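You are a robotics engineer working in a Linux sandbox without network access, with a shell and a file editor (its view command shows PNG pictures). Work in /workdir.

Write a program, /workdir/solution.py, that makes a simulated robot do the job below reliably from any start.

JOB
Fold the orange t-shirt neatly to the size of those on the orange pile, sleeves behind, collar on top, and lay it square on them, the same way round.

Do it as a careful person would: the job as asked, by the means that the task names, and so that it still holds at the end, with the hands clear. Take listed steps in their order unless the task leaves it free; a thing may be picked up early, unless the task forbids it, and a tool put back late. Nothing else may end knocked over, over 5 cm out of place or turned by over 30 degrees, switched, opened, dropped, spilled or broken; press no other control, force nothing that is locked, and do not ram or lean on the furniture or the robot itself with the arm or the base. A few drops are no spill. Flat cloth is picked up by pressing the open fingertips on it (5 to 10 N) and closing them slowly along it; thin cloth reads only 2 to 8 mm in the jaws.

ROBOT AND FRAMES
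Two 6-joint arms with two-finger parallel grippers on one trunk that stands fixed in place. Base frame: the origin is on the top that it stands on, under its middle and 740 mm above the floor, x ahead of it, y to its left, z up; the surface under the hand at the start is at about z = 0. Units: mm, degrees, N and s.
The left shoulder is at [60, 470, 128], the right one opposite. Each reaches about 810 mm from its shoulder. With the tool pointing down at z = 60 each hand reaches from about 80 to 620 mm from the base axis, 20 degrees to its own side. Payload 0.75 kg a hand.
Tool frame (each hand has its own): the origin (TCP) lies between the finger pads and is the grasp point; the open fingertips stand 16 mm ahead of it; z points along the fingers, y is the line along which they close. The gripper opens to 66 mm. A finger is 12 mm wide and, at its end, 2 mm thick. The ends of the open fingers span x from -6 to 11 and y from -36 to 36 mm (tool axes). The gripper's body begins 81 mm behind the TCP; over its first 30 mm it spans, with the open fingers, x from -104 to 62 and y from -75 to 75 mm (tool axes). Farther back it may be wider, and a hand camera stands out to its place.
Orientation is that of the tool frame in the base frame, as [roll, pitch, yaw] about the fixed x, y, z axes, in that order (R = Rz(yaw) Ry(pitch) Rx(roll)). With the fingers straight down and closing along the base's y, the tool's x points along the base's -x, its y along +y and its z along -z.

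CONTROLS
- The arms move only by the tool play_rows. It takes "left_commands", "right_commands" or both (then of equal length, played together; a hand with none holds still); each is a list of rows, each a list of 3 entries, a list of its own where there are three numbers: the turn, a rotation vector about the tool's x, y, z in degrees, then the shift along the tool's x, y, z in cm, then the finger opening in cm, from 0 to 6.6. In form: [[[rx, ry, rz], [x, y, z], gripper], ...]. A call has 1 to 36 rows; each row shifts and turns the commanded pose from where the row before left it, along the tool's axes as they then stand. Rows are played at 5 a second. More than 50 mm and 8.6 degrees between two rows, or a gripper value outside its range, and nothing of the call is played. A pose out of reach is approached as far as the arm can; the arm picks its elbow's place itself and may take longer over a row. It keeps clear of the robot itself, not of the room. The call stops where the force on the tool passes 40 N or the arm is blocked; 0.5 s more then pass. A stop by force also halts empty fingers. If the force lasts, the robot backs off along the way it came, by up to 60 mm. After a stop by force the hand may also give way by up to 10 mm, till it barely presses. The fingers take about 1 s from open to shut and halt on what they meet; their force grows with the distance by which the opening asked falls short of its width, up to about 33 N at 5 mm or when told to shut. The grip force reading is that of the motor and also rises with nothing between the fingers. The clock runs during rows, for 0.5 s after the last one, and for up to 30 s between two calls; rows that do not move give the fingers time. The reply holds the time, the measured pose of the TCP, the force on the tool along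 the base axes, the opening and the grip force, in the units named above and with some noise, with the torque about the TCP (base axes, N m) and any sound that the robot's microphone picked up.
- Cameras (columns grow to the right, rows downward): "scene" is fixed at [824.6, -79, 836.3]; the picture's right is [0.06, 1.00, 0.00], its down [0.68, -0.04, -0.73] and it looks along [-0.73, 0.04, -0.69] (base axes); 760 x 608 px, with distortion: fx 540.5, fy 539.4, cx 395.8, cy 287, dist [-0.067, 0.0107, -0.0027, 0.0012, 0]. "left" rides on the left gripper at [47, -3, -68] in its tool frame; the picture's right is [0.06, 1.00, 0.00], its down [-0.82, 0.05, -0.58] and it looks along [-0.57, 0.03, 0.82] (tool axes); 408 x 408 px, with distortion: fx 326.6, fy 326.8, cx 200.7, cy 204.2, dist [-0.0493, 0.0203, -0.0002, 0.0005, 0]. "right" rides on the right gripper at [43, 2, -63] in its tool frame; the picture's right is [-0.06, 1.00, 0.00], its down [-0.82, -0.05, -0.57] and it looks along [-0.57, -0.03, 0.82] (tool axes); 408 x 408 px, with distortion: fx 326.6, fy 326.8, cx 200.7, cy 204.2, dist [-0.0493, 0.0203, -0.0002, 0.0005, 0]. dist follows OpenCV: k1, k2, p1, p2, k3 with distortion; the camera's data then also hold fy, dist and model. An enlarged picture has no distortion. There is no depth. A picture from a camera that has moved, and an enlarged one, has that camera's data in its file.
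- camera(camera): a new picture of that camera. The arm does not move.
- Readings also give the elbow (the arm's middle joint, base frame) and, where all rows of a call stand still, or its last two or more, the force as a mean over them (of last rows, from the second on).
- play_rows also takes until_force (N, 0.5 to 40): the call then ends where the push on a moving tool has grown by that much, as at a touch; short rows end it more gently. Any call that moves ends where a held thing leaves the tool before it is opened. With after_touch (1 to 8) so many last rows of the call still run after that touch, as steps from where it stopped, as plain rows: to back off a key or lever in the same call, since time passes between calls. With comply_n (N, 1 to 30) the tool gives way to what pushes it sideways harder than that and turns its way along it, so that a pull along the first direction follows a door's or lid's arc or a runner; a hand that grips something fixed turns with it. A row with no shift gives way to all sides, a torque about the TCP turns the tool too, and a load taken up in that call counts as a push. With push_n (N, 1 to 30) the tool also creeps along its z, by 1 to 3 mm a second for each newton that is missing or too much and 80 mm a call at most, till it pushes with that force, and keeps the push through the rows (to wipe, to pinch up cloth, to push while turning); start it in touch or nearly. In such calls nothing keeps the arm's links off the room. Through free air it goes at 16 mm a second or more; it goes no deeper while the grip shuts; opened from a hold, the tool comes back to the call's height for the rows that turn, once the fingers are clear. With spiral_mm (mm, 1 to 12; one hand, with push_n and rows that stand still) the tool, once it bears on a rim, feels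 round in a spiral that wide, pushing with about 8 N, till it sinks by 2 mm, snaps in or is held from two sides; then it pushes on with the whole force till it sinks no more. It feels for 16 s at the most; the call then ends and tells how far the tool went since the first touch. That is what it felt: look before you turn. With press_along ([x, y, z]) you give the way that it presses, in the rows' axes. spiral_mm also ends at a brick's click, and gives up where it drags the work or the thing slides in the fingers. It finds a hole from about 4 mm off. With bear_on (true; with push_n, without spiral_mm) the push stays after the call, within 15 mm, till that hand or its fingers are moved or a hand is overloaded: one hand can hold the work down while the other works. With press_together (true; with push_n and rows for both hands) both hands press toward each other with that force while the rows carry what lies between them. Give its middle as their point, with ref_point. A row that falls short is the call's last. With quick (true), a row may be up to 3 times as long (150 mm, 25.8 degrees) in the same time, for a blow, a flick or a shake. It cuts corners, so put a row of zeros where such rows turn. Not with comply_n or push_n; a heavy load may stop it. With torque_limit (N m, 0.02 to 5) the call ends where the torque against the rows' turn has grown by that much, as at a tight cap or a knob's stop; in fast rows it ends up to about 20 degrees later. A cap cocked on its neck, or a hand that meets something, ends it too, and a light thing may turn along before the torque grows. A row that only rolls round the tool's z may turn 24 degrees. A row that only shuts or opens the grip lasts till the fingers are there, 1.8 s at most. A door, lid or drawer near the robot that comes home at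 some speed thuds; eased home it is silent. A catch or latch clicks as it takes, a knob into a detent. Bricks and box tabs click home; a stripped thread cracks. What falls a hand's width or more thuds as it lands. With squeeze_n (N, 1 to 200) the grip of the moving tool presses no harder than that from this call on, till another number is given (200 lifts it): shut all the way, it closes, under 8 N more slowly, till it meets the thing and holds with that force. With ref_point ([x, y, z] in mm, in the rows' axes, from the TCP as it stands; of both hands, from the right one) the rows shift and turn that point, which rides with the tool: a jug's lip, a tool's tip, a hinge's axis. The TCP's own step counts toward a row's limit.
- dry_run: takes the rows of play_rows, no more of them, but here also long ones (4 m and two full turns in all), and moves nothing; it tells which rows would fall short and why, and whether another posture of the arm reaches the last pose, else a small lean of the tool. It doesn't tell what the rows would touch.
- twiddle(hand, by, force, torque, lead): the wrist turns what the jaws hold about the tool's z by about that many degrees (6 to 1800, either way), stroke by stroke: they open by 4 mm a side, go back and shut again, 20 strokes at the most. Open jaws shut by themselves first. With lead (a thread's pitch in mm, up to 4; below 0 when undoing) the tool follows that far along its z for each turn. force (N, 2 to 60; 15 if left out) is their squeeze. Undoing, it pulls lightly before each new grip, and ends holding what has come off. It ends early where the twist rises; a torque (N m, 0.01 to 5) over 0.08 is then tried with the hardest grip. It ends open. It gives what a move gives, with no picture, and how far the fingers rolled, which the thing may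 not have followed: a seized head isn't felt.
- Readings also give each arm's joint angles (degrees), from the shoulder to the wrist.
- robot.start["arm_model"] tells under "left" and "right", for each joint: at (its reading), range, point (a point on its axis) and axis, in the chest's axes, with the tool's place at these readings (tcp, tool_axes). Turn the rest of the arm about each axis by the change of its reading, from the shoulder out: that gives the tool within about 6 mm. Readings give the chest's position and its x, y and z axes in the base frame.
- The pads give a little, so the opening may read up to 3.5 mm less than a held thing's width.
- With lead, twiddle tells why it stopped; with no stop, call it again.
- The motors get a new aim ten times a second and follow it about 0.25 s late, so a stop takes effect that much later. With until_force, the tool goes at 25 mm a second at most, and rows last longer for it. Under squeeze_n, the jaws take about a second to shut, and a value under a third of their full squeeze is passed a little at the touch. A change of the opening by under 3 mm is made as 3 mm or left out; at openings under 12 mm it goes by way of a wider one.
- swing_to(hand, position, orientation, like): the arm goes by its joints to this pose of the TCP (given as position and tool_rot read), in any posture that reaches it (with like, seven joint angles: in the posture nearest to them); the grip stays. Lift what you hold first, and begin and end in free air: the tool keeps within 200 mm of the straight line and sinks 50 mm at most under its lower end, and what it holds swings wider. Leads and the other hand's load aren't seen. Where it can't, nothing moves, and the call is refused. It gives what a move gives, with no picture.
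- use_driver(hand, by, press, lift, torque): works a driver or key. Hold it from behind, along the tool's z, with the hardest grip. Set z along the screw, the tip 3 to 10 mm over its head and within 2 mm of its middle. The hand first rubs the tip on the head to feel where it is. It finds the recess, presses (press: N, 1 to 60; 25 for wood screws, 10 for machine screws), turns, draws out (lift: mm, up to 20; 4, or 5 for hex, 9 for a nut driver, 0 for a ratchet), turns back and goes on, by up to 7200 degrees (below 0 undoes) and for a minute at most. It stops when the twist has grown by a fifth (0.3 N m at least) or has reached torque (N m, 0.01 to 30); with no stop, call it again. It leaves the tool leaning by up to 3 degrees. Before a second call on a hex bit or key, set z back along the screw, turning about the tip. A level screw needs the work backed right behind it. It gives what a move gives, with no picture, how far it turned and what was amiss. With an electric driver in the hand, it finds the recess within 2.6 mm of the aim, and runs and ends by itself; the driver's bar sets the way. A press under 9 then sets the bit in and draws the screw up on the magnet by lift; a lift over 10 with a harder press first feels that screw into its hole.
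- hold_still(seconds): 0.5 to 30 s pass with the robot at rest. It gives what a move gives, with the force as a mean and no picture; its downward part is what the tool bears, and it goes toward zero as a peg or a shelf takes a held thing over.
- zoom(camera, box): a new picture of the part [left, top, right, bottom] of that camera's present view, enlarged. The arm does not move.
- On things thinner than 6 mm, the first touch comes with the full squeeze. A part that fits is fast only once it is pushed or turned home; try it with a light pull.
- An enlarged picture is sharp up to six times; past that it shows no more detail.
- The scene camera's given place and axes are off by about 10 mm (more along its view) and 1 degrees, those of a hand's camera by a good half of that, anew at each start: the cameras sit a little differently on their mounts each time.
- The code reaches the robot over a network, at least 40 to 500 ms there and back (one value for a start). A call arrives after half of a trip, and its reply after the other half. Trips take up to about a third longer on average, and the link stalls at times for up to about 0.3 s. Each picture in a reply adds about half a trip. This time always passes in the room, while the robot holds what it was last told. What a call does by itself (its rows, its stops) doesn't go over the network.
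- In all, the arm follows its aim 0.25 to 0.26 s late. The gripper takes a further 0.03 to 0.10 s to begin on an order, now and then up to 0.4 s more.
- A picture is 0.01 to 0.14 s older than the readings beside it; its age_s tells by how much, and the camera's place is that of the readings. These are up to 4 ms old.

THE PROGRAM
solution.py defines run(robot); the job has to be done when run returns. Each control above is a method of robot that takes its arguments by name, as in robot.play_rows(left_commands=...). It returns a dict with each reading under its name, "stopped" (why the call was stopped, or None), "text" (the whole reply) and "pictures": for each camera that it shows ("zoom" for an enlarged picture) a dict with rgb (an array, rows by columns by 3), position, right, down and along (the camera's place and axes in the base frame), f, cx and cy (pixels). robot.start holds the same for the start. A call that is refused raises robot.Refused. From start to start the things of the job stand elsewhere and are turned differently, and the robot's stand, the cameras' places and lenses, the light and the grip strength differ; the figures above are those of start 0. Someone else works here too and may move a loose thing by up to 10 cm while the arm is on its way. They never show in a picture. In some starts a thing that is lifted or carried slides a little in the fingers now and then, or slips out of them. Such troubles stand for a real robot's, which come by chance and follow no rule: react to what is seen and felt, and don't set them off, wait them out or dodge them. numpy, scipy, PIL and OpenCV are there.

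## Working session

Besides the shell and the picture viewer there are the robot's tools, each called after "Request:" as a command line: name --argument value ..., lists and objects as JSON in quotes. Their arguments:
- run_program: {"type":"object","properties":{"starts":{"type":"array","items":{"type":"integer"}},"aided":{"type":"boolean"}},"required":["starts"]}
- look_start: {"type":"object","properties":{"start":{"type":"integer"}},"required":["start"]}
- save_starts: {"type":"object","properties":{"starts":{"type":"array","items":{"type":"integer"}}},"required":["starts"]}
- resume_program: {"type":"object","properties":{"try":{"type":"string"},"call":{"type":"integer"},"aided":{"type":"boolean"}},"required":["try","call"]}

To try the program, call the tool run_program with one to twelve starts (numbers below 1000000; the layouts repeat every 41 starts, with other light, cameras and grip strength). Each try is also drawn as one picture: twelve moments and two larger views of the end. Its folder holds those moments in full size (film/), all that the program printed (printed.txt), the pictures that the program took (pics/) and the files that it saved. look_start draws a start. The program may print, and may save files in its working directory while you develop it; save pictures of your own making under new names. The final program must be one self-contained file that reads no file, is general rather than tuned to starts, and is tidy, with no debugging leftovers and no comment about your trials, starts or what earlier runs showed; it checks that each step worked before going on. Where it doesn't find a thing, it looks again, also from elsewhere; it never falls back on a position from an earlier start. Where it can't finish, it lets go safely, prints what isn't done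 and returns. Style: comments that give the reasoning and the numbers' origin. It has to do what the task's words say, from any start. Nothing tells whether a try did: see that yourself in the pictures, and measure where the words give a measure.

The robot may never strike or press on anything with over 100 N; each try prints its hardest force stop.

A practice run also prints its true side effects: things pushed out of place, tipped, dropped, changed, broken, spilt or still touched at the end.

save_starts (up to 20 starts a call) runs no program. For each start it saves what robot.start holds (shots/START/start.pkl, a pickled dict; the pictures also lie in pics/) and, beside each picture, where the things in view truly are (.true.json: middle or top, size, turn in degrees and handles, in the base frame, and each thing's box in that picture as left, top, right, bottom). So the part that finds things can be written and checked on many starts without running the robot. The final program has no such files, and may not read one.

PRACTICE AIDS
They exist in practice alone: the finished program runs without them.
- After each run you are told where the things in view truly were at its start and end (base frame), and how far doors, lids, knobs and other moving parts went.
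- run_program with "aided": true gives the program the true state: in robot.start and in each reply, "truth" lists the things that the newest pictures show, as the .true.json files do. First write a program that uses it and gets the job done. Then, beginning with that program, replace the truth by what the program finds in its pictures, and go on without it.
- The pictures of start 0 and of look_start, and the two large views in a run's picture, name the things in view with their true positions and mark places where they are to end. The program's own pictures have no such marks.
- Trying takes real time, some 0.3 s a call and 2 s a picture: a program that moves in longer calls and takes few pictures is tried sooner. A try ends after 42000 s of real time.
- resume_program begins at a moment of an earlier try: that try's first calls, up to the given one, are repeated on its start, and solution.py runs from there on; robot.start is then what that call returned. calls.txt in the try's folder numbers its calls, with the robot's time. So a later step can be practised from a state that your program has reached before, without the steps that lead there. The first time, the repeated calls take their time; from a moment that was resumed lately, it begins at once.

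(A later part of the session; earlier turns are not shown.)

View /tmp/b.png

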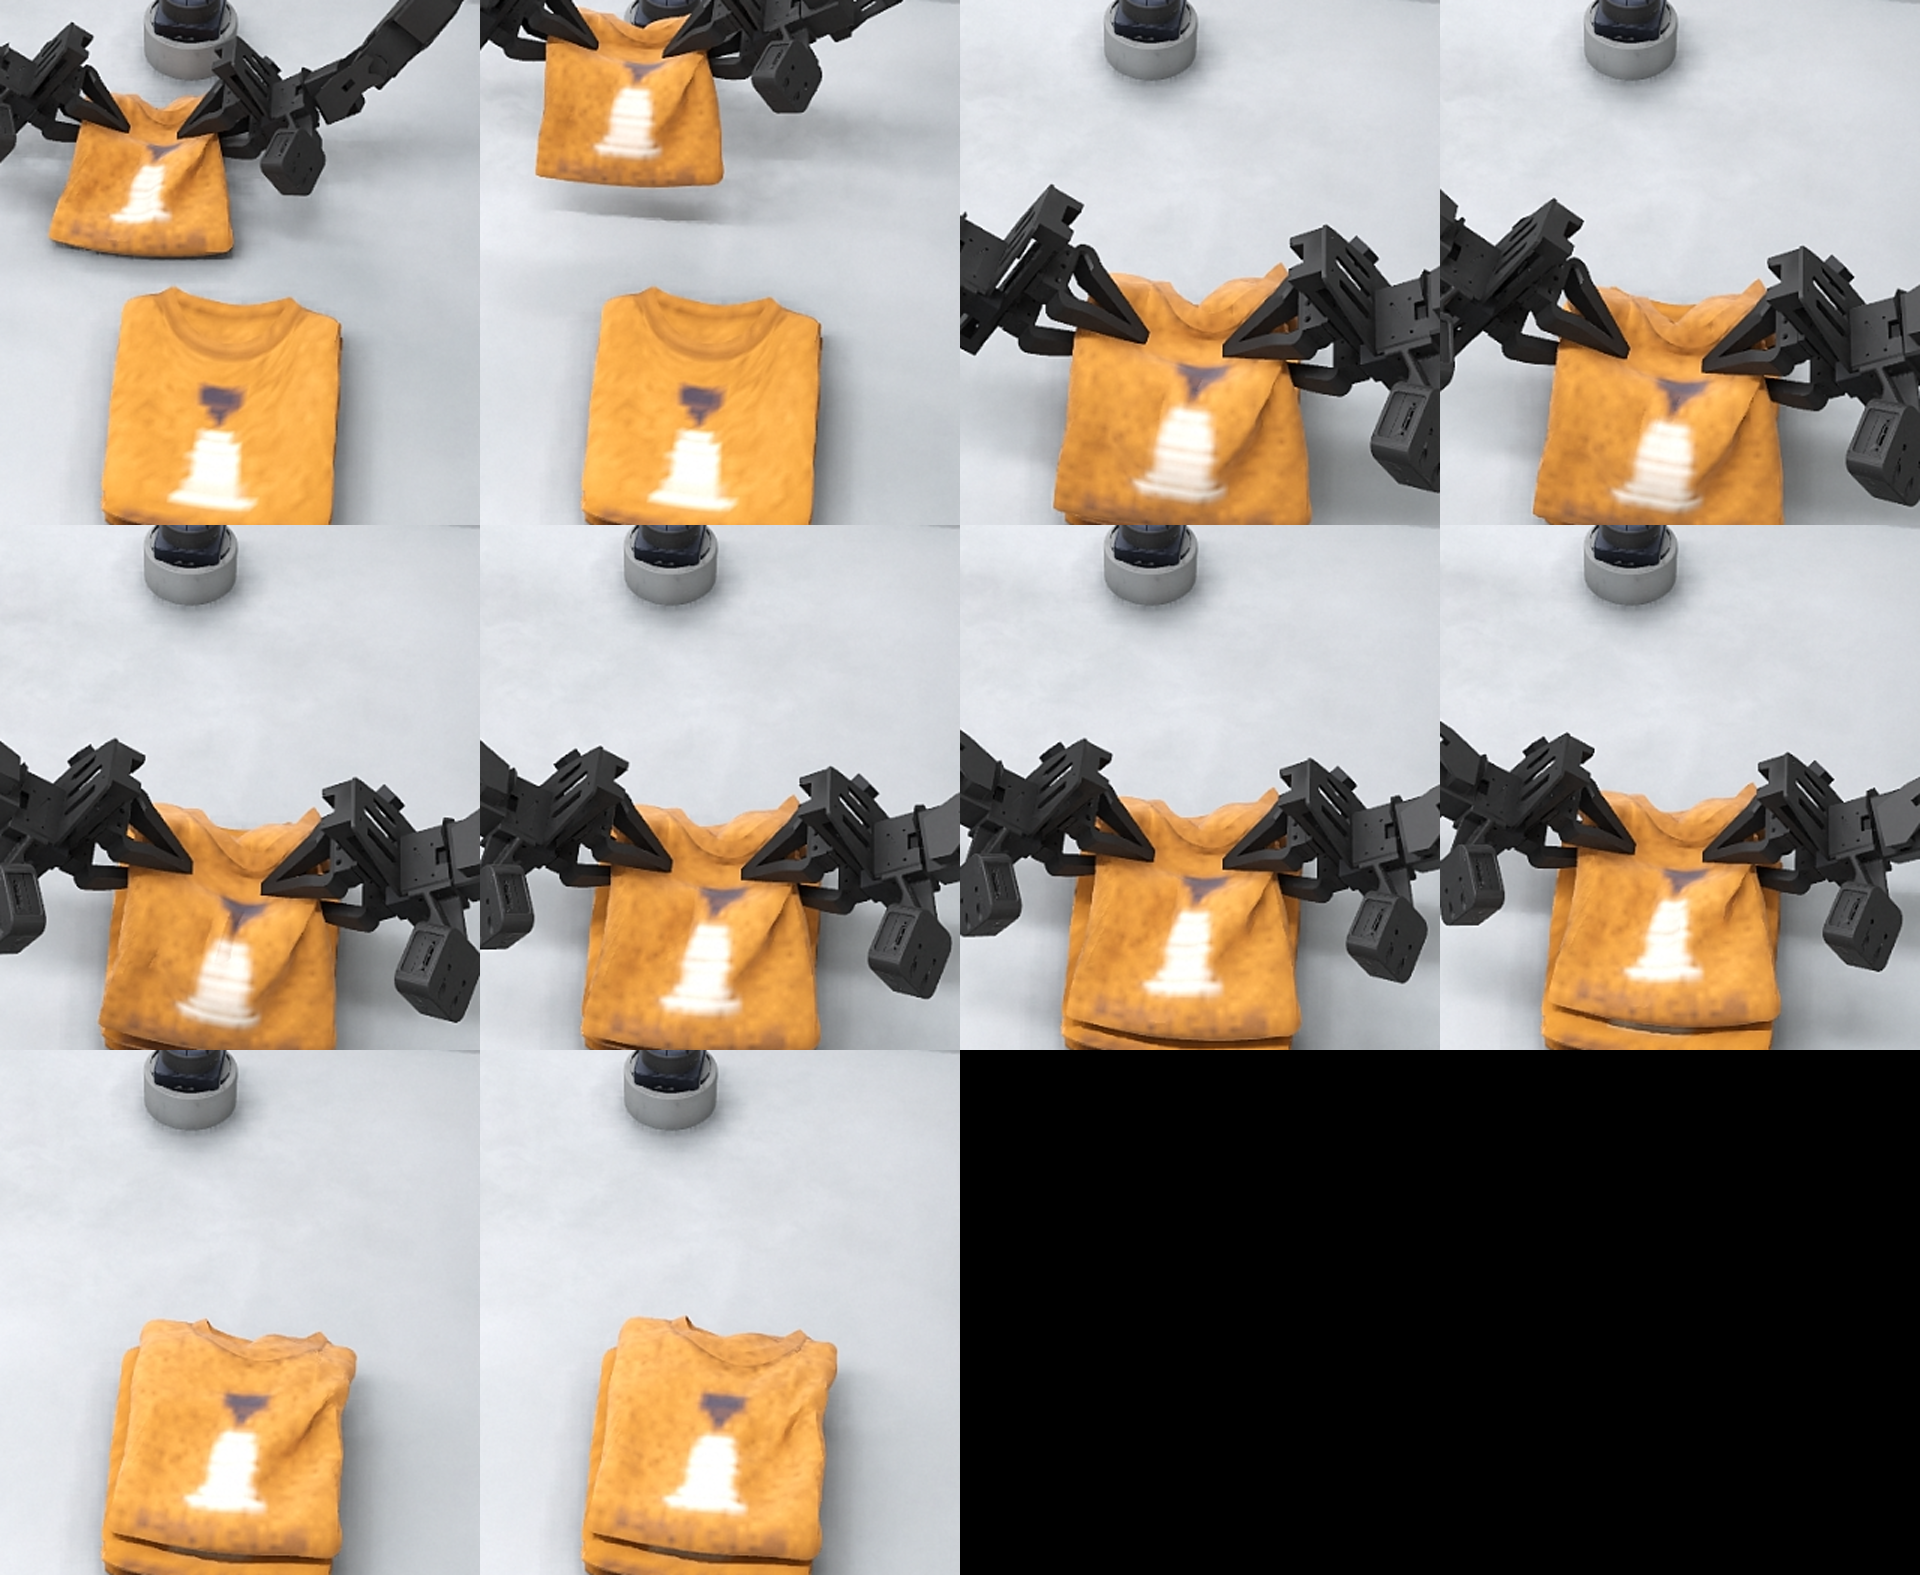

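```bash
cd /workdir/dev; cat k.py
```

```text
from contextlib import suppress
from functools import cache, partial
from itertools import product

import cv2
import numpy as np
from scipy import ndimage
from scipy.optimize import least_squares
from scipy.sparse import csr_matrix
from scipy.sparse.csgraph import dijkstra
from scipy.spatial.transform import Rotation
import pickle, time  #D
_log = open('log.txt', 'a')  #D
np.set_printoptions(precision=1, suppress=True, linewidth=200)  #D
def log(*a): print(*a, file=_log, flush=True)  #D
def dump(name, x): pickle.dump(x, open(name + '.pkl', 'wb'))  #D

# ---------------------------------------------------------------------------
# The arms
# ---------------------------------------------------------------------------

HANDS = ('left', 'right')
SIDE = {'left': 1, 'right': -1}
SHOULDER = {hand: np.array([60.0, 470.0 * SIDE[hand], 128.0]) for hand in HANDS}
# Link lengths, the upper arm's kink and the joint ranges, as in arm_model.
UPPER_ARM, FOREARM, HAND, KINK = 305.9, 300.0, 199.7, 11.2
# The ranges are cut by the 5 degrees that a reading may be off. The elbow stays bent and
# the wrist on one side of straight, so that the arm never passes a singular posture.
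JOINT_MIN = np.array([-170.0, -99.0, 24.0, -160.0, 14.0, -169.0])
JOINT_MAX = np.array([170.0, 67.0, 172.0, 160.0, 121.0, 169.0])
FINGERTIP = np.array([2.5, 0.0, 16.0])  # middle of the fingers' ends, tool frame
FULLY_OPEN = 66.0
# Balls (x, y, z, radius; tool frame) round the finger rail, the motor, the camera,
# the wrist, the fingers and their tips.
HAND_BALLS = np.array([[0, 55, -100, 28], [0, -55, -100, 28], [-72, 0, -100, 36], [42, 0, -82, 28],
                       [0, 0, -120, 42], [0, 0, -195, 45], [0, 0, -40, 30], [0, 0, 4, 24]], float)
ARM_BALL = 36.0
BALL_RADII = np.r_[HAND_BALLS[:, 3], np.full(5, ARM_BALL)]
ARM_GAP = 20.0            # the robot refuses to bring the two arms' balls nearer than about 15 mm
POLE_RADIUS = 28.0        # the trunk, a pole on the base axis
POLE_FOOT_RADIUS = 50.0
POLE_HEAD = (540.0, 95.0)  # above this height its head stands out this far
ARM_FOOT_RADIUS = 120.0
TABLE_HALF_WIDTH = 540.0  # the table reaches at least as far as the arms' feet
WALL_GAP = 80.0           # a wall may stand this little beyond its end
# From and to which y the arms may move; it grows on the pile's side.
FREE_Y = np.array([-1, 1]) * (TABLE_HALF_WIDTH + WALL_GAP)
ROW_MM, ROW_DEGREES = 48.0, 8.3  # just under what play_rows allows for a row


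def turn(axis, degrees):
    """Rotation matrices about the x (0), y (1) or z (2) axis."""
    angle = np.radians(np.asarray(degrees, float))
    i, j = (axis + 1) % 3, (axis + 2) % 3
    matrix = np.zeros(angle.shape + (3, 3))
    matrix[..., axis, axis] = 1
    matrix[..., i, i] = matrix[..., j, j] = np.cos(angle)
    matrix[..., j, i] = np.sin(angle)
    matrix[..., i, j] = -np.sin(angle)
    return matrix


def unit(vector):
    return vector / np.linalg.norm(vector, axis=-1, keepdims=True)


def heading(vector):
    return np.degrees(np.arctan2(vector[1], vector[0]))


def toward(degrees):
    return np.array([np.cos(np.radians(degrees)), np.sin(np.radians(degrees))])


def left_of(vector):
    return np.array([-vector[1], vector[0]])


def wrap(degrees):
    return (degrees + 180) % 360 - 180


def directions_of(degrees):
    return np.moveaxis(toward(degrees), 0, -1)


def distance(a, b):
    return np.linalg.norm(np.asarray(a, float) - b, axis=-1)


def forward(hand, q):
    """Elbow, wrist, TCP and tool axes for joint angles q (..., 6)."""
    waist = turn(2, q[..., 0])
    elbow = SHOULDER[hand] + UPPER_ARM * (waist @ turn(1, q[..., 1] + KINK))[..., 2]
    forearm = waist @ turn(1, q[..., 1] + q[..., 2])
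    wrist = elbow + FOREARM * forearm[..., 2]
    axes = forearm @ turn(2, q[..., 3]) @ turn(1, q[..., 4]) @ turn(2, q[..., 5])
    return elbow, wrist, wrist + HAND * axes[..., 2], axes


def inverse(hand, tcp, axes):
    """Joint angles for tool poses; out of reach they show a straight elbow."""
    wrist = tcp - HAND * axes[..., 2] - SHOULDER[hand]
    span = np.clip(np.linalg.norm(wrist, axis=-1), 20, UPPER_ARM + FOREARM - 1e-6)
    waist = np.degrees(np.arctan2(wrist[..., 1], wrist[..., 0]))
    upper = np.degrees(np.arctan2(np.hypot(wrist[..., 0], wrist[..., 1]), wrist[..., 2])
                       - np.arccos((UPPER_ARM**2 + span**2 - FOREARM**2) / (2 * UPPER_ARM * span)))
    bend = np.degrees(np.arccos((span**2 - UPPER_ARM**2 - FOREARM**2) / (2 * UPPER_ARM * FOREARM)))
    rest = np.swapaxes(turn(2, waist) @ turn(1, upper + bend), -1, -2) @ axes
    wrist_angles = np.degrees([np.arctan2(rest[..., 1, 2], rest[..., 0, 2]),
                               np.arccos(np.clip(rest[..., 2, 2], -1, 1)),
                               np.arctan2(rest[..., 2, 1], -rest[..., 2, 0])])
    return np.stack([waist, upper - KINK, bend + KINK, *wrist_angles], -1)


def fingertip(hand, q):
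    _, _, tcp, axes = forward(hand, q)
    return tcp + axes @ FINGERTIP


def balls(hand, q):
    """Centres (..., ball, 3) of the balls that stand for the hand and the forearm."""
    elbow, wrist, tcp, axes = forward(hand, q)
    on_hand = tcp[..., None, :] + HAND_BALLS[:, :3] @ np.swapaxes(axes, -1, -2)
    on_arm = elbow[..., None, :] + np.linspace(0, 0.8, 5)[:, None] * (wrist - elbow)[..., None, :]
    return np.concatenate([on_hand, on_arm], -2)


def allowed(hand, q, leeway=0.0):
    """Within the joint ranges and clear of the pole, the arm's foot, the table and the walls."""
    centres = balls(hand, q)
    x, y, z = np.moveaxis(centres, -1, 0)
    # By height, how far from the pole's axis and from its own the robot keeps an arm, as dry_run tells.
    pole = np.where(z + BALL_RADII > POLE_HEAD[0], POLE_HEAD[1] + 12, np.interp(z, [40, 100, 220], [72, 56, 42]))
    foot = np.interp(z, [200, 260], [125, 90])
    off_foot = np.hypot(x - SHOULDER[hand][0], y - SHOULDER[hand][1]) > foot + BALL_RADII - leeway
    return (((q >= JOINT_MIN) & (q <= JOINT_MAX)).all(-1)
            & (np.hypot(x, y) > pole + BALL_RADII - leeway / 2).all(-1)
            & ((y - BALL_RADII > FREE_Y[0] - leeway) & (y + BALL_RADII < FREE_Y[1] + leeway)).all(-1)
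            & off_foot[..., :len(HAND_BALLS)].all(-1)
            & (z > BALL_RADII + 6)[..., :len(HAND_BALLS) - 2].all(-1))


def reaches(hand, tips, axes, bend):
    """For many poses of the fingertips at once: whether the arm gets there with its elbow bent this much."""
    q = inverse(hand, tips - axes @ FINGERTIP, axes)
    good = ((q >= JOINT_MIN) & (q <= JOINT_MAX)).all(-1) & (q[..., 2] > bend)
    good[good] = allowed(hand, q[good])
    return good


def arm_gap(postures):
    """The least gap between the two arms, over one or many postures of each."""
    gaps = distance(balls('left', postures['left'])[..., :, None, :], balls('right', postures['right'])[..., None, :, :])
    return (gaps - BALL_RADII[:, None] - BALL_RADII).min()


def tool_axes(yaw, lean=0.0, tilt=0.0):
    """Fingers down, closing across the heading yaw; lean swings them toward that heading
    (the fingertips stay level), tilt to its left."""
    return turn(2, yaw) @ turn(0, tilt) @ turn(1, -np.asarray(lean, float)) @ np.diag([-1.0, 1.0, -1.0])


def posture(hand, tip, yaw, level=False, lean=0.0, tilt=0.0):
    """Joint angles that put the fingertips at tip, as near to the given lean and tilt as the
    arm allows, or None. With level, the tilt is kept exactly."""
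    axes = tool_axes(yaw, lean, tilt)
    q = inverse(hand, tip - axes @ FINGERTIP, axes)
    if q[2] > 42 and allowed(hand, q):
        return q
    leans, tilts = np.meshgrid(np.arange(-55.0, 56, 5) if level else np.arange(-80.0, 81, 5),
                               [0.0] if level else np.arange(-70.0, 71, 7))
    leans, tilts = leans.ravel(), tilts.ravel()
    axes = tool_axes(yaw, leans, tilt + tilts)
    q = inverse(hand, tip - axes @ FINGERTIP, axes)
    # A nearly straight elbow follows poorly, so some lean is the smaller evil.
    cost = (leans - lean)**2 + 2 * tilts**2 + 2 * np.maximum(42 - q[:, 2], 0)**2
    within = np.nonzero(((q >= JOINT_MIN) & (q <= JOINT_MAX)).all(1))[0]
    good = within[allowed(hand, q[within])]
    return q[good[np.argmin(cost[good])]] if len(good) else None


def between(q_from, q_to, count=12):
    return q_from + np.linspace(0, 1, count + 1)[1:, None] * (q_to - q_from)


class Blocked(Exception):
    """A move was stopped or fell short."""


class Arms:
    """Moves the arms by true joint angles: the readings plus the offsets from calibration."""

    def __init__(self, robot):
        self.robot = robot
        self.reply = robot.start
        self.offset = {hand: np.zeros(6) for hand in HANDS}
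        self.commanded = {hand: self.read_pose(hand) for hand in HANDS}
        self.opening = {hand: min(FULLY_OPEN, robot.start[hand + '_width']) for hand in HANDS}
        self.holding = set()
        self.park = {hand: posture(hand, np.array([300.0, 420.0 * SIDE[hand], 270.0]), 0.0) for hand in HANDS}

    def read_pose(self, hand):
        return (np.array(self.reply[hand + '_position'], float),
                Rotation.from_euler('xyz', self.reply[hand + '_tool_rot'], degrees=True).as_matrix())

    def read_joints(self, hand):
        # The pose is read more finely than the joint angles are.
        return inverse(hand, *self.read_pose(hand))

    def joints(self, hand):
        return self.read_joints(hand) + self.offset[hand]

    def aim(self, hand):
        return inverse(hand, *self.commanded[hand]) + self.offset[hand]

    def tip(self, hand):
        return fingertip(hand, self.joints(hand))

    def width(self, hand):
        return self.reply[hand + '_width']

    def play(self, steps):
        """steps: a list of (aims, opening, pace). aims gives some hands joint angles, opening
        is in mm for these hands (None keeps it) and pace is the longest shift of a row."""
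        hands = [hand for hand in HANDS if any(hand in aims for aims, _, _ in steps)]
        now = {hand: self.aim(hand) for hand in hands}
        poses = {hand: [self.commanded[hand]] for hand in hands}
        openings = {hand: [] for hand in hands}
        for aims, opening, pace in steps:
            goal = {**now, **aims}
            count = 1
            while True:
                ahead = {hand: forward(hand, between(now[hand], goal[hand], count) - self.offset[hand])[2:] for hand in hands}
                excess = max(self._excess(*ahead[hand], *poses[hand][-1], min(pace, ROW_MM)) for hand in hands)
                if excess <= 1:
                    break
                if count > 200:
                    raise Blocked('the arm is not where its joints say')
                count = int(np.ceil(count * excess))
            for hand in hands:
                if opening is not None and hand in aims:
                    self.opening[hand] = opening
                poses[hand] += zip(*ahead[hand])
                openings[hand] += [self.opening[hand]] * count
            now = goal
        total = len(openings[hands[0]])
        for first in range(0, total, 36):
            last = min(first + 36, total)
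            rows = {hand + '_commands': [self._row(poses[hand][i], poses[hand][i + 1], openings[hand][i])
                                         for i in range(first, last)] for hand in hands}
            t0, c0 = time.time(), self.reply['clock']  #D
            try:
                self.reply = self.robot.play_rows(**rows)
            except self.robot.Refused as refusal:
                raise Blocked(str(refusal)) from refusal
            trouble = self.reply['stopped'] or next((key for key in self.reply if 'out of reach' in key), None)
            for hand in hands:
                self.commanded[hand] = self.read_pose(hand) if trouble else poses[hand][last]
            log('  play t=%.1f rows %d sim %.1f real %.0f' % (self.reply['clock'], last - first, self.reply['clock'] - c0, time.time() - t0), *['%s tip %s err %s F %s w %.1f/%.0f' % (h[0], self.tip(h), self.read_pose(h)[0] - poses[h][last][0], np.array(self.reply[h + '_force']), self.width(h), self.reply[h + '_finger_force']) for h in hands])  #D
            if trouble:
                log('TROUBLE', trouble, self.reply.get(trouble))  #D
                raise Blocked(trouble)

    @staticmethod
    def _excess(tcp, axes, tcp_before, axes_before, mm):
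        """How many times as long as allowed the longest of the rows through these poses is."""
        shifts = distance(tcp, np.vstack([tcp_before, tcp[:-1]]))
        turns = Rotation.from_matrix(np.swapaxes(np.vstack([axes_before[None], axes[:-1]]), 1, 2) @ axes).magnitude()
        return max(shifts.max() / mm, np.degrees(turns.max()) / ROW_DEGREES)

    @staticmethod
    def _row(before, after, opening):
        turned = Rotation.from_matrix(before[1].T @ after[1]).as_rotvec(degrees=True)
        shift = before[1].T @ (after[0] - before[0])
        return [turned.tolist(), (shift / 10).tolist(), float(opening) / 10]

    def keeps_apart(self, postures):
        """Whether these postures keep the arms clear of each other, or at least no nearer than now."""
        now = {hand: self.aim(hand) for hand in HANDS}
        return arm_gap({**now, **postures}) > min(ARM_GAP, arm_gap(now) - 2)

    def route(self, hand, goal, floor=130.0):
        """Postures that lead the empty hand to goal, high over the table, or None."""
        start = self.aim(hand)
        ends = fingertip(hand, np.array([start, goal]))
        raised = [np.r_[q[0], -12, 75, q[3:]] for q in (start, goal)]
        lifted_first = start - [0, 10, 0, 0, 0, 0]
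        for stops in ([goal], [lifted_first, goal], [raised[1], goal], [*raised, goal], [self.park[hand], goal],
                      [raised[0], self.park[hand], raised[1], goal]):
            path = np.vstack([between(a, b) for a, b in zip([start] + stops, stops)])[1:]
            tips = fingertip(hand, path)
            # From a low end the fingertips climb to the floor at 1 in 3 or steeper.
            lowest = np.minimum((ends[:, 2] + distance(tips[:, None, :2], ends[:, :2]) / 3).min(1) - 12, floor)
            if allowed(hand, path, leeway=12).all() and self.keeps_apart({hand: path}) and (tips[:, 2] > lowest).all():
                return stops
        return None

    def travel(self, hand, goal, opening=FULLY_OPEN):
        stops = self.route(hand, goal)
        if stops is None:
            return False
        if np.abs(goal - self.aim(hand)).max() > 0.5 or opening != self.opening[hand]:
            self.play([({hand: q}, opening, ROW_MM) for q in stops])
        return True

    def go_park(self, *hands):
        """Parks these hands, or both. Whichever has a free way goes first; where none has, each
        goes as far as the robot lets it."""
        waiting = list(hands or HANDS)
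        for free_way in (True, True, False, True, True, False):
            for hand in list(waiting):
                with suppress(Blocked):
                    if not free_way:
                        self.play([({hand: self.aim(hand) - [0, 10, 0, 0, 0, 0]}, FULLY_OPEN, ROW_MM),
                                   ({hand: self.park[hand]}, FULLY_OPEN, ROW_MM)])
                    if self.travel(hand, self.park[hand]):
                        waiting.remove(hand)
```

```bash
cd /workdir/dev; cat a.py f.py
```

```text
# ---------------------------------------------------------------------------
# Taking hold of cloth and carrying it
# ---------------------------------------------------------------------------

HOVER_Z = 85.0     # fingertips clear a heap
AIM_Z = 28.0       # here the lag of the soft joints is read and made up for
PRESS_Z = -3.0     # the cloth is met at 3 mm and the arm gives about 1 mm a newton: 5 to 10 N
PRESS_SLIDE = 5.0  # under that push the soft joints let the fingertips slide this far outward
FELT_MOST = 11.0   # the table is felt up to 7 mm higher than reckoned
EMPTY = 1.0        # shut jaws read 0, and 2 to 8 mm with cloth


def solve_path(hand, way, skew, flip, level, give, hover_z):
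    """(strain, postures) that hover over the way's first row and go through all its rows, or None.
    The jaws are alike both ways round; flip -1 is the way round opposite to the rows' heading."""
    path, strains = [], []
    for *point, yaw, lean, tilt in [[*way[0, :2], way[0, 2] + hover_z, *way[0, 3:]], *way]:
        wish = (yaw + skew + 90 * (1 - flip), flip * lean, flip * tilt)
        q = posture(hand, np.array(point), wish[0], level or len(path) < 2, *wish[1:])
        if q is None or (path and np.abs(q - path[-1]).max() > 110):
            return None
        strains.append(1 - forward(hand, q)[3][:, 2] @ tool_axes(*wish)[:, 2])
        if path and strains[-1] > 1 - np.cos(np.radians(give)):
            return None
        path.append(q)
    path = np.array(path)
    if not allowed(hand, np.vstack([between(a, b, 4) for a, b in zip(path, path[1:])]), leeway=5).all():
        return None
    return 3 * strains[1] + strains[-1] + np.mean(strains) + np.abs(path[:, 5]).max() / 1500 + abs(skew) / 100, path


def touches(hand, path, box, postures=slice(None), parts=slice(None)):
    """Whether these parts of the arm come within 5 mm of a box on the table, in these postures of the path."""
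    centres = balls(hand, path[postures])[..., parts, :]
    beyond = np.concatenate([np.abs(box.local(centres[..., :2])) - (box.length / 2, box.width / 2),
                             centres[..., 2:] - box.top], -1)
    return (distance(np.maximum(beyond, 0), 0) < BALL_RADII[parts] + 5).any()


class Carry:
    """One grip with one or both hands, and the way that the fingertips go from there."""

    def __init__(self, ways, opening=44.0, pace=ROW_MM, skews=(0, 25, -25), level=False, give=180.0, hover_z=HOVER_Z,
                 boxes=()):
        """ways: for each hand rows of x, y, z, the heading of the ridge in its jaws, lean and tilt.
        skews: by how much the ridge may be turned where the arm could not reach otherwise.
        level: the tilt is kept all the way. give: by how many degrees the fingers may point otherwise.
        boxes: things to keep clear of, each as the arguments of touches after the postures."""
        self.ways = {hand: np.pad(way, ((0, 0), (0, 6 - way.shape[1]))) for hand, way in ways.items()}
        self.opening, self.pace = opening, pace
        self.footprint = None  # points round where the cloth will lie
        self.paths, self.strain = {}, np.inf
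        choices = []
        for hand, way in self.ways.items():
            found = []
            for skew in skews:
                if min((strain for strain, _ in found), default=1) > 0.6 or (len(ways) == 2 and len(skews) > 3):
                    found += filter(None, (solve_path(hand, way, skew, flip, level, give, hover_z) for flip in (1, -1)))
            found = [(strain, path) for strain, path in found if not any(touches(hand, path, *box) for box in boxes)]
            if not found:
                return
            choices.append(found)
        for chosen in sorted(product(*choices), key=lambda chosen: sum(strain for strain, _ in chosen)):
            paths = {hand: path for hand, (_, path) in zip(ways, chosen)}
            if len(ways) == 1 or arm_gap(paths) > ARM_GAP:
                self.paths, self.strain = paths, sum(strain for strain, _ in chosen)
                return

    @property
    def possible(self):
        return np.isfinite(self.strain)

    def postures(self, number):
        """Number 0 hovers, number 1 is at the first row."""
        return {hand: path[number] for hand, path in self.paths.items()}

    def __len__(self):
        return 1 + len(next(iter(self.ways.values())))


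def easiest(carries):
    return min((carry for carry in carries if carry and carry.possible), key=lambda carry: carry.strain, default=None)


def first_possible(costs, build, traits, tries=30):
    """The cheapest candidate that the arms can carry out. Those whose traits are less than 1
    from a failed one's would likely fail too, and so move down the list."""
    ranks = costs.copy()
    for _ in range(tries):
        number = np.argmin(ranks)
        if np.isinf(ranks[number]):
            break
        carry = build(number)
        if carry and carry.possible:
            carry.strain += costs[number] / 30
            return carry
        ranks[distance(traits, traits[number]) < 1] += 8
        ranks[number] = np.inf
    return None


def pinch_strain(hand, points, yaws):
    """For many points at once: by how much the hand must lean to pinch there; inf where it cannot."""
    leans = np.arange(-45.0, 46, 15)
    strain = np.full(len(points), np.inf)
    for flip in (0, 180):
        axes = tool_axes(np.asarray(yaws, float)[..., None] + flip, leans)
        good = reaches(hand, lifted(points, 0.0)[:, None], axes, 36)
        strain = np.minimum(strain, np.where(good, 3 - 3 * np.cos(np.radians(leans)), np.inf).min(1))
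    return strain


def shifted(hand, q, shift):
    """The posture with the hand shifted, but not turned."""
    _, _, tcp, axes = forward(hand, q)
    return inverse(hand, tcp + shift, axes)


def smooth(corners, spacing=70.0):
    """Rows along a polyline, no more than spacing mm and 45 degrees of heading apart."""
    corners = np.array(corners, float)
    rows = [corners[0]]
    for a, b in zip(corners, corners[1:]):
        count = max(1, distance(a[:3], b[:3]) / spacing, np.abs(a - b)[3:4].sum() / 45)
        rows += list(between(a, b, int(np.ceil(count))))
    return np.array(rows)


def hover(arms, carry):
    hands = list(carry.paths)
    for hand in HANDS:
        if hand not in hands:
            arms.go_park(hand)
    for order in (hands, hands[::-1]):
        if all(arms.travel(hand, carry.paths[hand][0], carry.opening) for hand in order):
            return
        arms.go_park()
    raise Blocked('no way to the cloth')


def check_grip(arms, hands):
    if min(arms.width(hand) for hand in hands) < EMPTY:
        raise Blocked('no cloth in the fingers')


def shut(arms, postures):
    arms.play([(postures, 0.0, ROW_MM)])
    arms.holding = set(postures)
    check_grip(arms, postures)


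def press_z(hand, q):
    """The arm is the stiffer the nearer to its foot it presses."""
    return np.interp(distance(fingertip(hand, q)[:2], SHOULDER[hand][:2]), [230, 420], [0, PRESS_Z])


def pinch(arms, carry):
    hover(arms, carry)
    down = carry.postures(1)
    over = {hand: shifted(hand, q, [0, 0, AIM_Z]) for hand, q in down.items()}
    arms.play([(over, None, 30)])
    pressed = {}
    for hand, q in down.items():
        lag = np.clip(fingertip(hand, over[hand]) - arms.tip(hand), -10, 10)
        inward = unit(SHOULDER[hand][:2] - arms.tip(hand)[:2])
        pressed[hand] = shifted(hand, q, lag + [*PRESS_SLIDE * inward, press_z(hand, q)])
    arms.play([(pressed, None, 14)])
    shut(arms, pressed)
    log('pinched', [(h, arms.tip(h), fingertip(h, down[h]), arms.width(h)) for h in down])  #D


def follow(arms, carry, first=2, last=None):
    arms.play([(carry.postures(number), None, carry.pace) for number in range(first, last or len(carry))])
    check_grip(arms, carry.paths)


def feel_table(arms, postures):
    """Sets the fingertips down where they should just meet the table, and tells how much higher they do."""
    over = {hand: shifted(hand, q, [0, 0, 22]) for hand, q in postures.items()}
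    arms.play([(over, None, 20)])
    lags = {hand: np.clip(fingertip(hand, q) - arms.tip(hand), -10, 10) for hand, q in over.items()}
    arms.play([({hand: shifted(hand, q, lags[hand] + [0, 0, press_z(hand, q) + 1]) for hand, q in postures.items()}, None, 10)])
    felt = {hand: (arms.tip(hand) - fingertip(hand, q))[2] for hand, q in postures.items()}
    log('  felt', felt)  #D
    if max(felt.values()) > FELT_MOST:
        raise Blocked('the fingertips came down on something')
    return felt


def glide(arms, stretches, rises, pace, most=(np.inf, np.inf)):
    """Follows lists of postures, each hand higher by its rise. After each list the soft joints' lag
    is read and made up for. most: how far a hand may lag and ride up. Returns the last aims."""
    lags = {hand: np.array([0, 0, 2.0]) for hand in rises}
    for stretch in stretches:
        aims = [{hand: shifted(hand, q, lags[hand] + [0, 0, rises[hand]]) for hand, q in postures.items()}
                for postures in stretch]
        arms.play([(postures, None, pace) for postures in aims])
        for hand, q in stretch[-1].items():
            short = fingertip(hand, q) + [0, 0, rises[hand]] - arms.tip(hand)
            if np.hypot(*short[:2]) > most[0] or -short[2] > most[1]:
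                raise Blocked('the fingertips are held up')
            lags[hand] += np.array([0.5, 0.5, 0.8]) * np.clip(short, -8, 8)
    return aims[-1]


def let_go(arms, hands, opening, outs=None):
    """Opens a little, so as not to shove the cloth, draws the fingers out of it and rises.
    outs: each hand's way out; along its fingers if not given."""
    def next_step(postures, choices):
        postures = dict(postures)
        for hand, q in postures.items():
            postures[hand] = next((choice for choice in choices(hand, q) if allowed(hand, choice, 10)
                                   and arms.keeps_apart({**postures, hand: choice})), q)
        return postures

    def ways_out(hand, q):
        out = outs[hand] if outs else np.array([0, 0, 4]) - 26 * forward(hand, q)[3][:, 2]
        return [shifted(hand, q, part * out) for part in (1, 0.6)]

    def ways_up(hand, q):
        # Where the arm is too short to rise straight, it swings up from the shoulder.
        return [shifted(hand, q, [0, 0, 65]), q - [0, 7, 0, 0, 0, 0], shifted(hand, q, [0, 0, 30])]

    here = {hand: arms.aim(hand) for hand in hands}
    free = next_step(here, ways_out)
    arms.holding = set()
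    with suppress(Blocked):
        arms.play([(here, opening, ROW_MM)])
    with suppress(Blocked):
        arms.play([(free, None, 18), (next_step(free, ways_up), None, 30)])


def pinch_and_carry(arms, carry):
    pinch(arms, carry)
    follow(arms, carry)
    let_go(arms, list(carry.paths), carry.opening - 16)


def release(arms, hands, opening):
    """Lets go; cloth that a stopped move has left hanging is lowered first."""
    for hand in sorted(arms.holding):
        tip, lowered = arms.tip(hand), None
        if tip[2] > 130 and arms.width(hand) > EMPTY:
            lowered = posture(hand, np.r_[tip[:2], 100.0], heading(-forward(hand, arms.aim(hand))[3][:, 0]))
        if lowered is not None and len(arms.route(hand, lowered, floor=60.0) or ()) == 1:
            with suppress(Blocked):
                arms.play([({hand: lowered}, None, 30)])
    let_go(arms, hands, opening)


# ---------------------------------------------------------------------------
# Where there is room
# ---------------------------------------------------------------------------

TO_ROBOT = np.minimum(distance(GRID, 0) - POLE_FOOT_RADIUS,
                      np.min([distance(GRID, SHOULDER[hand][:2]) for hand in HANDS], 0) - ARM_FOOT_RADIUS)


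class Room:
    """The free part of the table."""

    def __init__(self, pile, far_edge):
        x, y = GRID[..., 0], GRID[..., 1]
        self.far_edge = far_edge
        self.to_ends = np.minimum.reduce([x + 70, y - FREE_Y[0] - WALL_GAP, FREE_Y[1] - WALL_GAP - y])
        self.to_edge = np.minimum(far_edge - x, self.to_ends)
        self.to_things = np.minimum(signed_distance(polygon_mask(pile.corners())) - 8, TO_ROBOT)
        self.clearance = np.minimum(self.to_things, self.to_edge)

    def crowding(self, points, margin=25.0):
        """How much points (..., n, 2) lack of their margin to anything."""
        return (np.maximum(margin - map_value(self.clearance, points), 0)**2).mean(-1)**0.5


def placings(step=30.0, angle_step=15.0):
    """A grid of places and headings on the table: the places, the headings and their unit vectors."""
    x, y, angle = (part.ravel() for part in np.meshgrid(
        np.arange(30.0, 620, step), np.arange(-420.0, 421, step), np.arange(0.0, 360, angle_step)))
    return np.c_[x, y], angle, directions_of(angle)


def placed(shape, places, directions):
    """A shape (n, 2) at each of the places, its x along each of the directions."""
    lefts = directions[..., ::-1] * (-1, 1)
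    return places[..., None, :] + shape[..., :1] * directions[..., None, :] + shape[..., 1:] * lefts[..., None, :]


def stretch(hand, points, easy=570.0):
    """How far points lie beyond where the hand reaches with its fingers about down."""
    far = distance(points, SHOULDER[hand][:2])
    return np.maximum(far - easy, 0) + np.maximum(230 - far, 0)


# ---------------------------------------------------------------------------
# Folding
# ---------------------------------------------------------------------------

SLEEVE_X = 318.0  # where along the pattern the sleeves are pinched
HEM_BITE = 24.0   # and how far from the hem the sides are; farther in, the corner flops back
# The side folds taper toward the hem. That gives the flaps there enough cloth to stay down,
# and makes up for the width that the cross fold squeezes out of them.
HEM_TAPER = 8.0
SIDE_SPARE = 2.0   # the side folds lie this far beyond the pile's half width
STICKS_OUT = 22.0  # a smaller flap does not stay down when it is turned over
SIDE_LOOP, CROSS_LOOP = 33.0, 14.0  # cloth that the round of a fold and the pinched ridge take up
SHOULDER_Y = 68.0                   # the cross fold's grips hold both the shoulder and the sleeve's flap
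COLLAR_EXTRA = 20.0                 # the collar's tips stand out beyond the shoulders
FOLD_X = 310.0                      # any nearer, and the hands could not lay the collar down beside the pole
# The arcs of the folds: part of the way, height as a part of the flap's length, part of the last tilt.
# A side goes over high, so that it hangs and does not shove the shirt.
SIDE_ARC = ((0, 0.3, 0), (0.2, 0.7, 0), (0.5, 0.87, 0.3), (0.8, 0.62, 0.7), (1.04, 0.2, 1), (1, 0, 1))
# The collar's half is let down hanging straight. If it leaned over, the sleeves would swing open under it.
CROSS_ARC = ((0.25, 0.52, 0), (0.5, 0.95, 0.2), (0.65, 0.7, 0.3), (0.8, 0.42, 0.5), (0.93, 0.17, 1), (1.02, 0.08, 1), (1, 0, 1))


def fold_place(room):
    """Where both hands reach all of the flat shirt: straight ahead, hem near, the collar on the table."""
    return Lie(np.clip(room.far_edge - NECK_SIDE[0] - 6, 85, 122) + PATTERN_MIDDLE[0], 0.0, 0.0)


def edge_at(mask, start, direction):
    """How far from start the mask ends along direction."""
    steps = np.arange(0.0, 320)
    return steps[map_value(mask, start + steps[:, None] * direction) > 0.5].max(initial=0)


def side_edges(lie, mask, side, stations):
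    """How far the shirt reaches to one side of its middle line at these x of the pattern."""
    return np.array([edge_at(mask, lie.unfolded(np.array([x, 0.0])), side * left_of(lie.up)) for x in stations])


def tracked(lie, mask, open_sides):
    """The pattern's place from the parts of the outline that no fold has changed."""
    points = outline(mask)
    numbers = before = np.r_[lie.origin, lie.angle]
    for tolerance in (12, 5, 3):
        x, y = Lie(*numbers).on_pattern(points).T
        use = (x > 370) & (np.abs(y) < 72)
        for side in open_sides:
            use |= (x > 45) & (x < 225) & (side * y > 0)
        if use.sum() < 30:
            break
        # The collar alone tells little of the angle; without a side, the hem is taken to have stayed.
        def misfit(n):
            hem_moved = Lie(*before).on_pattern(Lie(*n).unfolded(np.zeros(2)))[1]
            return np.r_[Lie(*n).outline_distance(points[use]), np.full(0 if open_sides else 20, hem_moved)]
        numbers = least_squares(misfit, numbers, loss='cauchy', f_scale=tolerance, x_scale=(1, 1, 0.3)).x
    return Lie(*numbers)


def along_strip(lie, mask):
    """The Lie moved onto the middle line of the strip that the side folds have left."""
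    stations = np.arange(130.0, 380, 20)
    middles = (side_edges(lie, mask, 1, stations) - side_edges(lie, mask, -1, stations)) / 2
    slope, offset = np.polyfit(stations - PATTERN_MIDDLE[0], middles, 1)
    return Lie(*(lie.origin + offset * left_of(lie.up)), lie.angle + np.degrees(np.arctan(slope)))


def fold_way(edge, goal, inward, bite, opening, arc, land, last_tilt):
    """The way that turns the cloth's edge over from edge to goal. The inner finger bites this far
    in from the edge and the outer one stands on the table, so little cloth is gathered.
    The fingers end at the height land, pointing back at the fold, as the cloth runs."""
    start, end = edge + bite * inward, goal - bite * inward
    free = distance(start, end) / 2 + 5
    rows = [[*(start - opening / 2 * inward), 0, 0]]
    rows += [[*(start + part * (end - start)), land + height * free, swing * last_tilt] for part, height, swing in arc]
    return np.array([[x, y, z, heading(inward) - 90, 0, tilt] for x, y, z, tilt in rows])


def side_way(lie, side, x, reach, goal, last_tilt):
    """The way for the edge at x of the pattern, from reach to goal beside the middle line."""
    edge, landing = lie.unfolded(np.array([[x, side * reach], [x, side * goal]]))
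    return fold_way(edge, landing, -side * left_of(lie.up), 25.0, 36.0, SIDE_ARC, 14.0, last_tilt)


def plan_side_fold(lie, side, grips):
    """One or both hands turn a side over. grips: (x, reach, goal) for each, the hem's first."""
    options = []
    for tilt in (-50.0, -25.0, 0.0):
        ways = [side_way(lie, side, *grip, tilt if grip[0] > 150 else -45.0) for grip in grips]
        # The far hand comes across to the hem, which it only reaches with its jaws askew.
        options += [Carry(dict(zip(hands, ways)), 36.0, 22.0, (0, 25, -25, 45, -45)) for hands in (HANDS, HANDS[::-1])]
        for carry in options[-2:]:
            carry.strain += (50 + tilt) / 500
    return easiest(options)


def cross_fold_x(length):
    """Where on the pattern to fold across, for the collar's half to come out this long."""
    return NECK_SIDE[0] - length - COLLAR_EXTRA - CROSS_LOOP


def tow_for(lie, length):
    """By how much the strip has to be drawn away from the robot before it is folded across."""
    return max(FOLD_X - lie.unfolded(np.array([cross_fold_x(length), 0.0]))[0], 0) * lie.up


def plan_cross_fold(lie, edges, length):
    """Both hands turn the shoulders at edges over onto the hem."""
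    fold, tow = cross_fold_x(length), tow_for(lie, length)
    ways = []
    for edge, opposite in zip(edges, edges[::-1]):
        x, y = lie.on_pattern(edge)
        goal = lie.unfolded(np.array([2 * fold + CROSS_LOOP - x, y]))
        way = fold_way(edge + tow, goal + tow, -lie.up, 38.0, 44.0, CROSS_ARC, 22.0, -40.0)[[0, *range(len(CROSS_ARC) + 1)]]
        # The pinch itself draws the cloth on by some 14 mm, which the tow need not.
        way[0, :2] -= tow
        way[1, :3] += [*(-14 * lie.up), 20]
        # The hands are wider than the grips are apart, so their fingers lean toward each other.
        way[:, 4] = np.sign(toward(way[0, 3]) @ (opposite - edge))
        ways.append(way)
    # A lean that had to change on the way would twist the shoulder.
    for give, skews, leans in ((9.0, (0,), (30, 38, 46)), (16.0, (0,), (38, 46, 54)), (30.0, (0, 20, -20), (38, 46))):
        for lean, hands in product(leans, (HANDS, HANDS[::-1])):
            carry = Carry({hand: way * [1, 1, 1, 1, lean, 1] for hand, way in zip(hands, ways)}, 44.0, 30.0, skews, give=give)
            if carry.possible:
                return carry
    return None


def folded_at(lie, pile):
    """Where the folded shirt will lie."""
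    middle = lie.unfolded(np.array([cross_fold_x(pile.length) - pile.length / 2, 0.0])) + tow_for(lie, pile.length)
    return Stack(middle, -lie.up, pile.width, pile.length, FOLDED_TOP)
```

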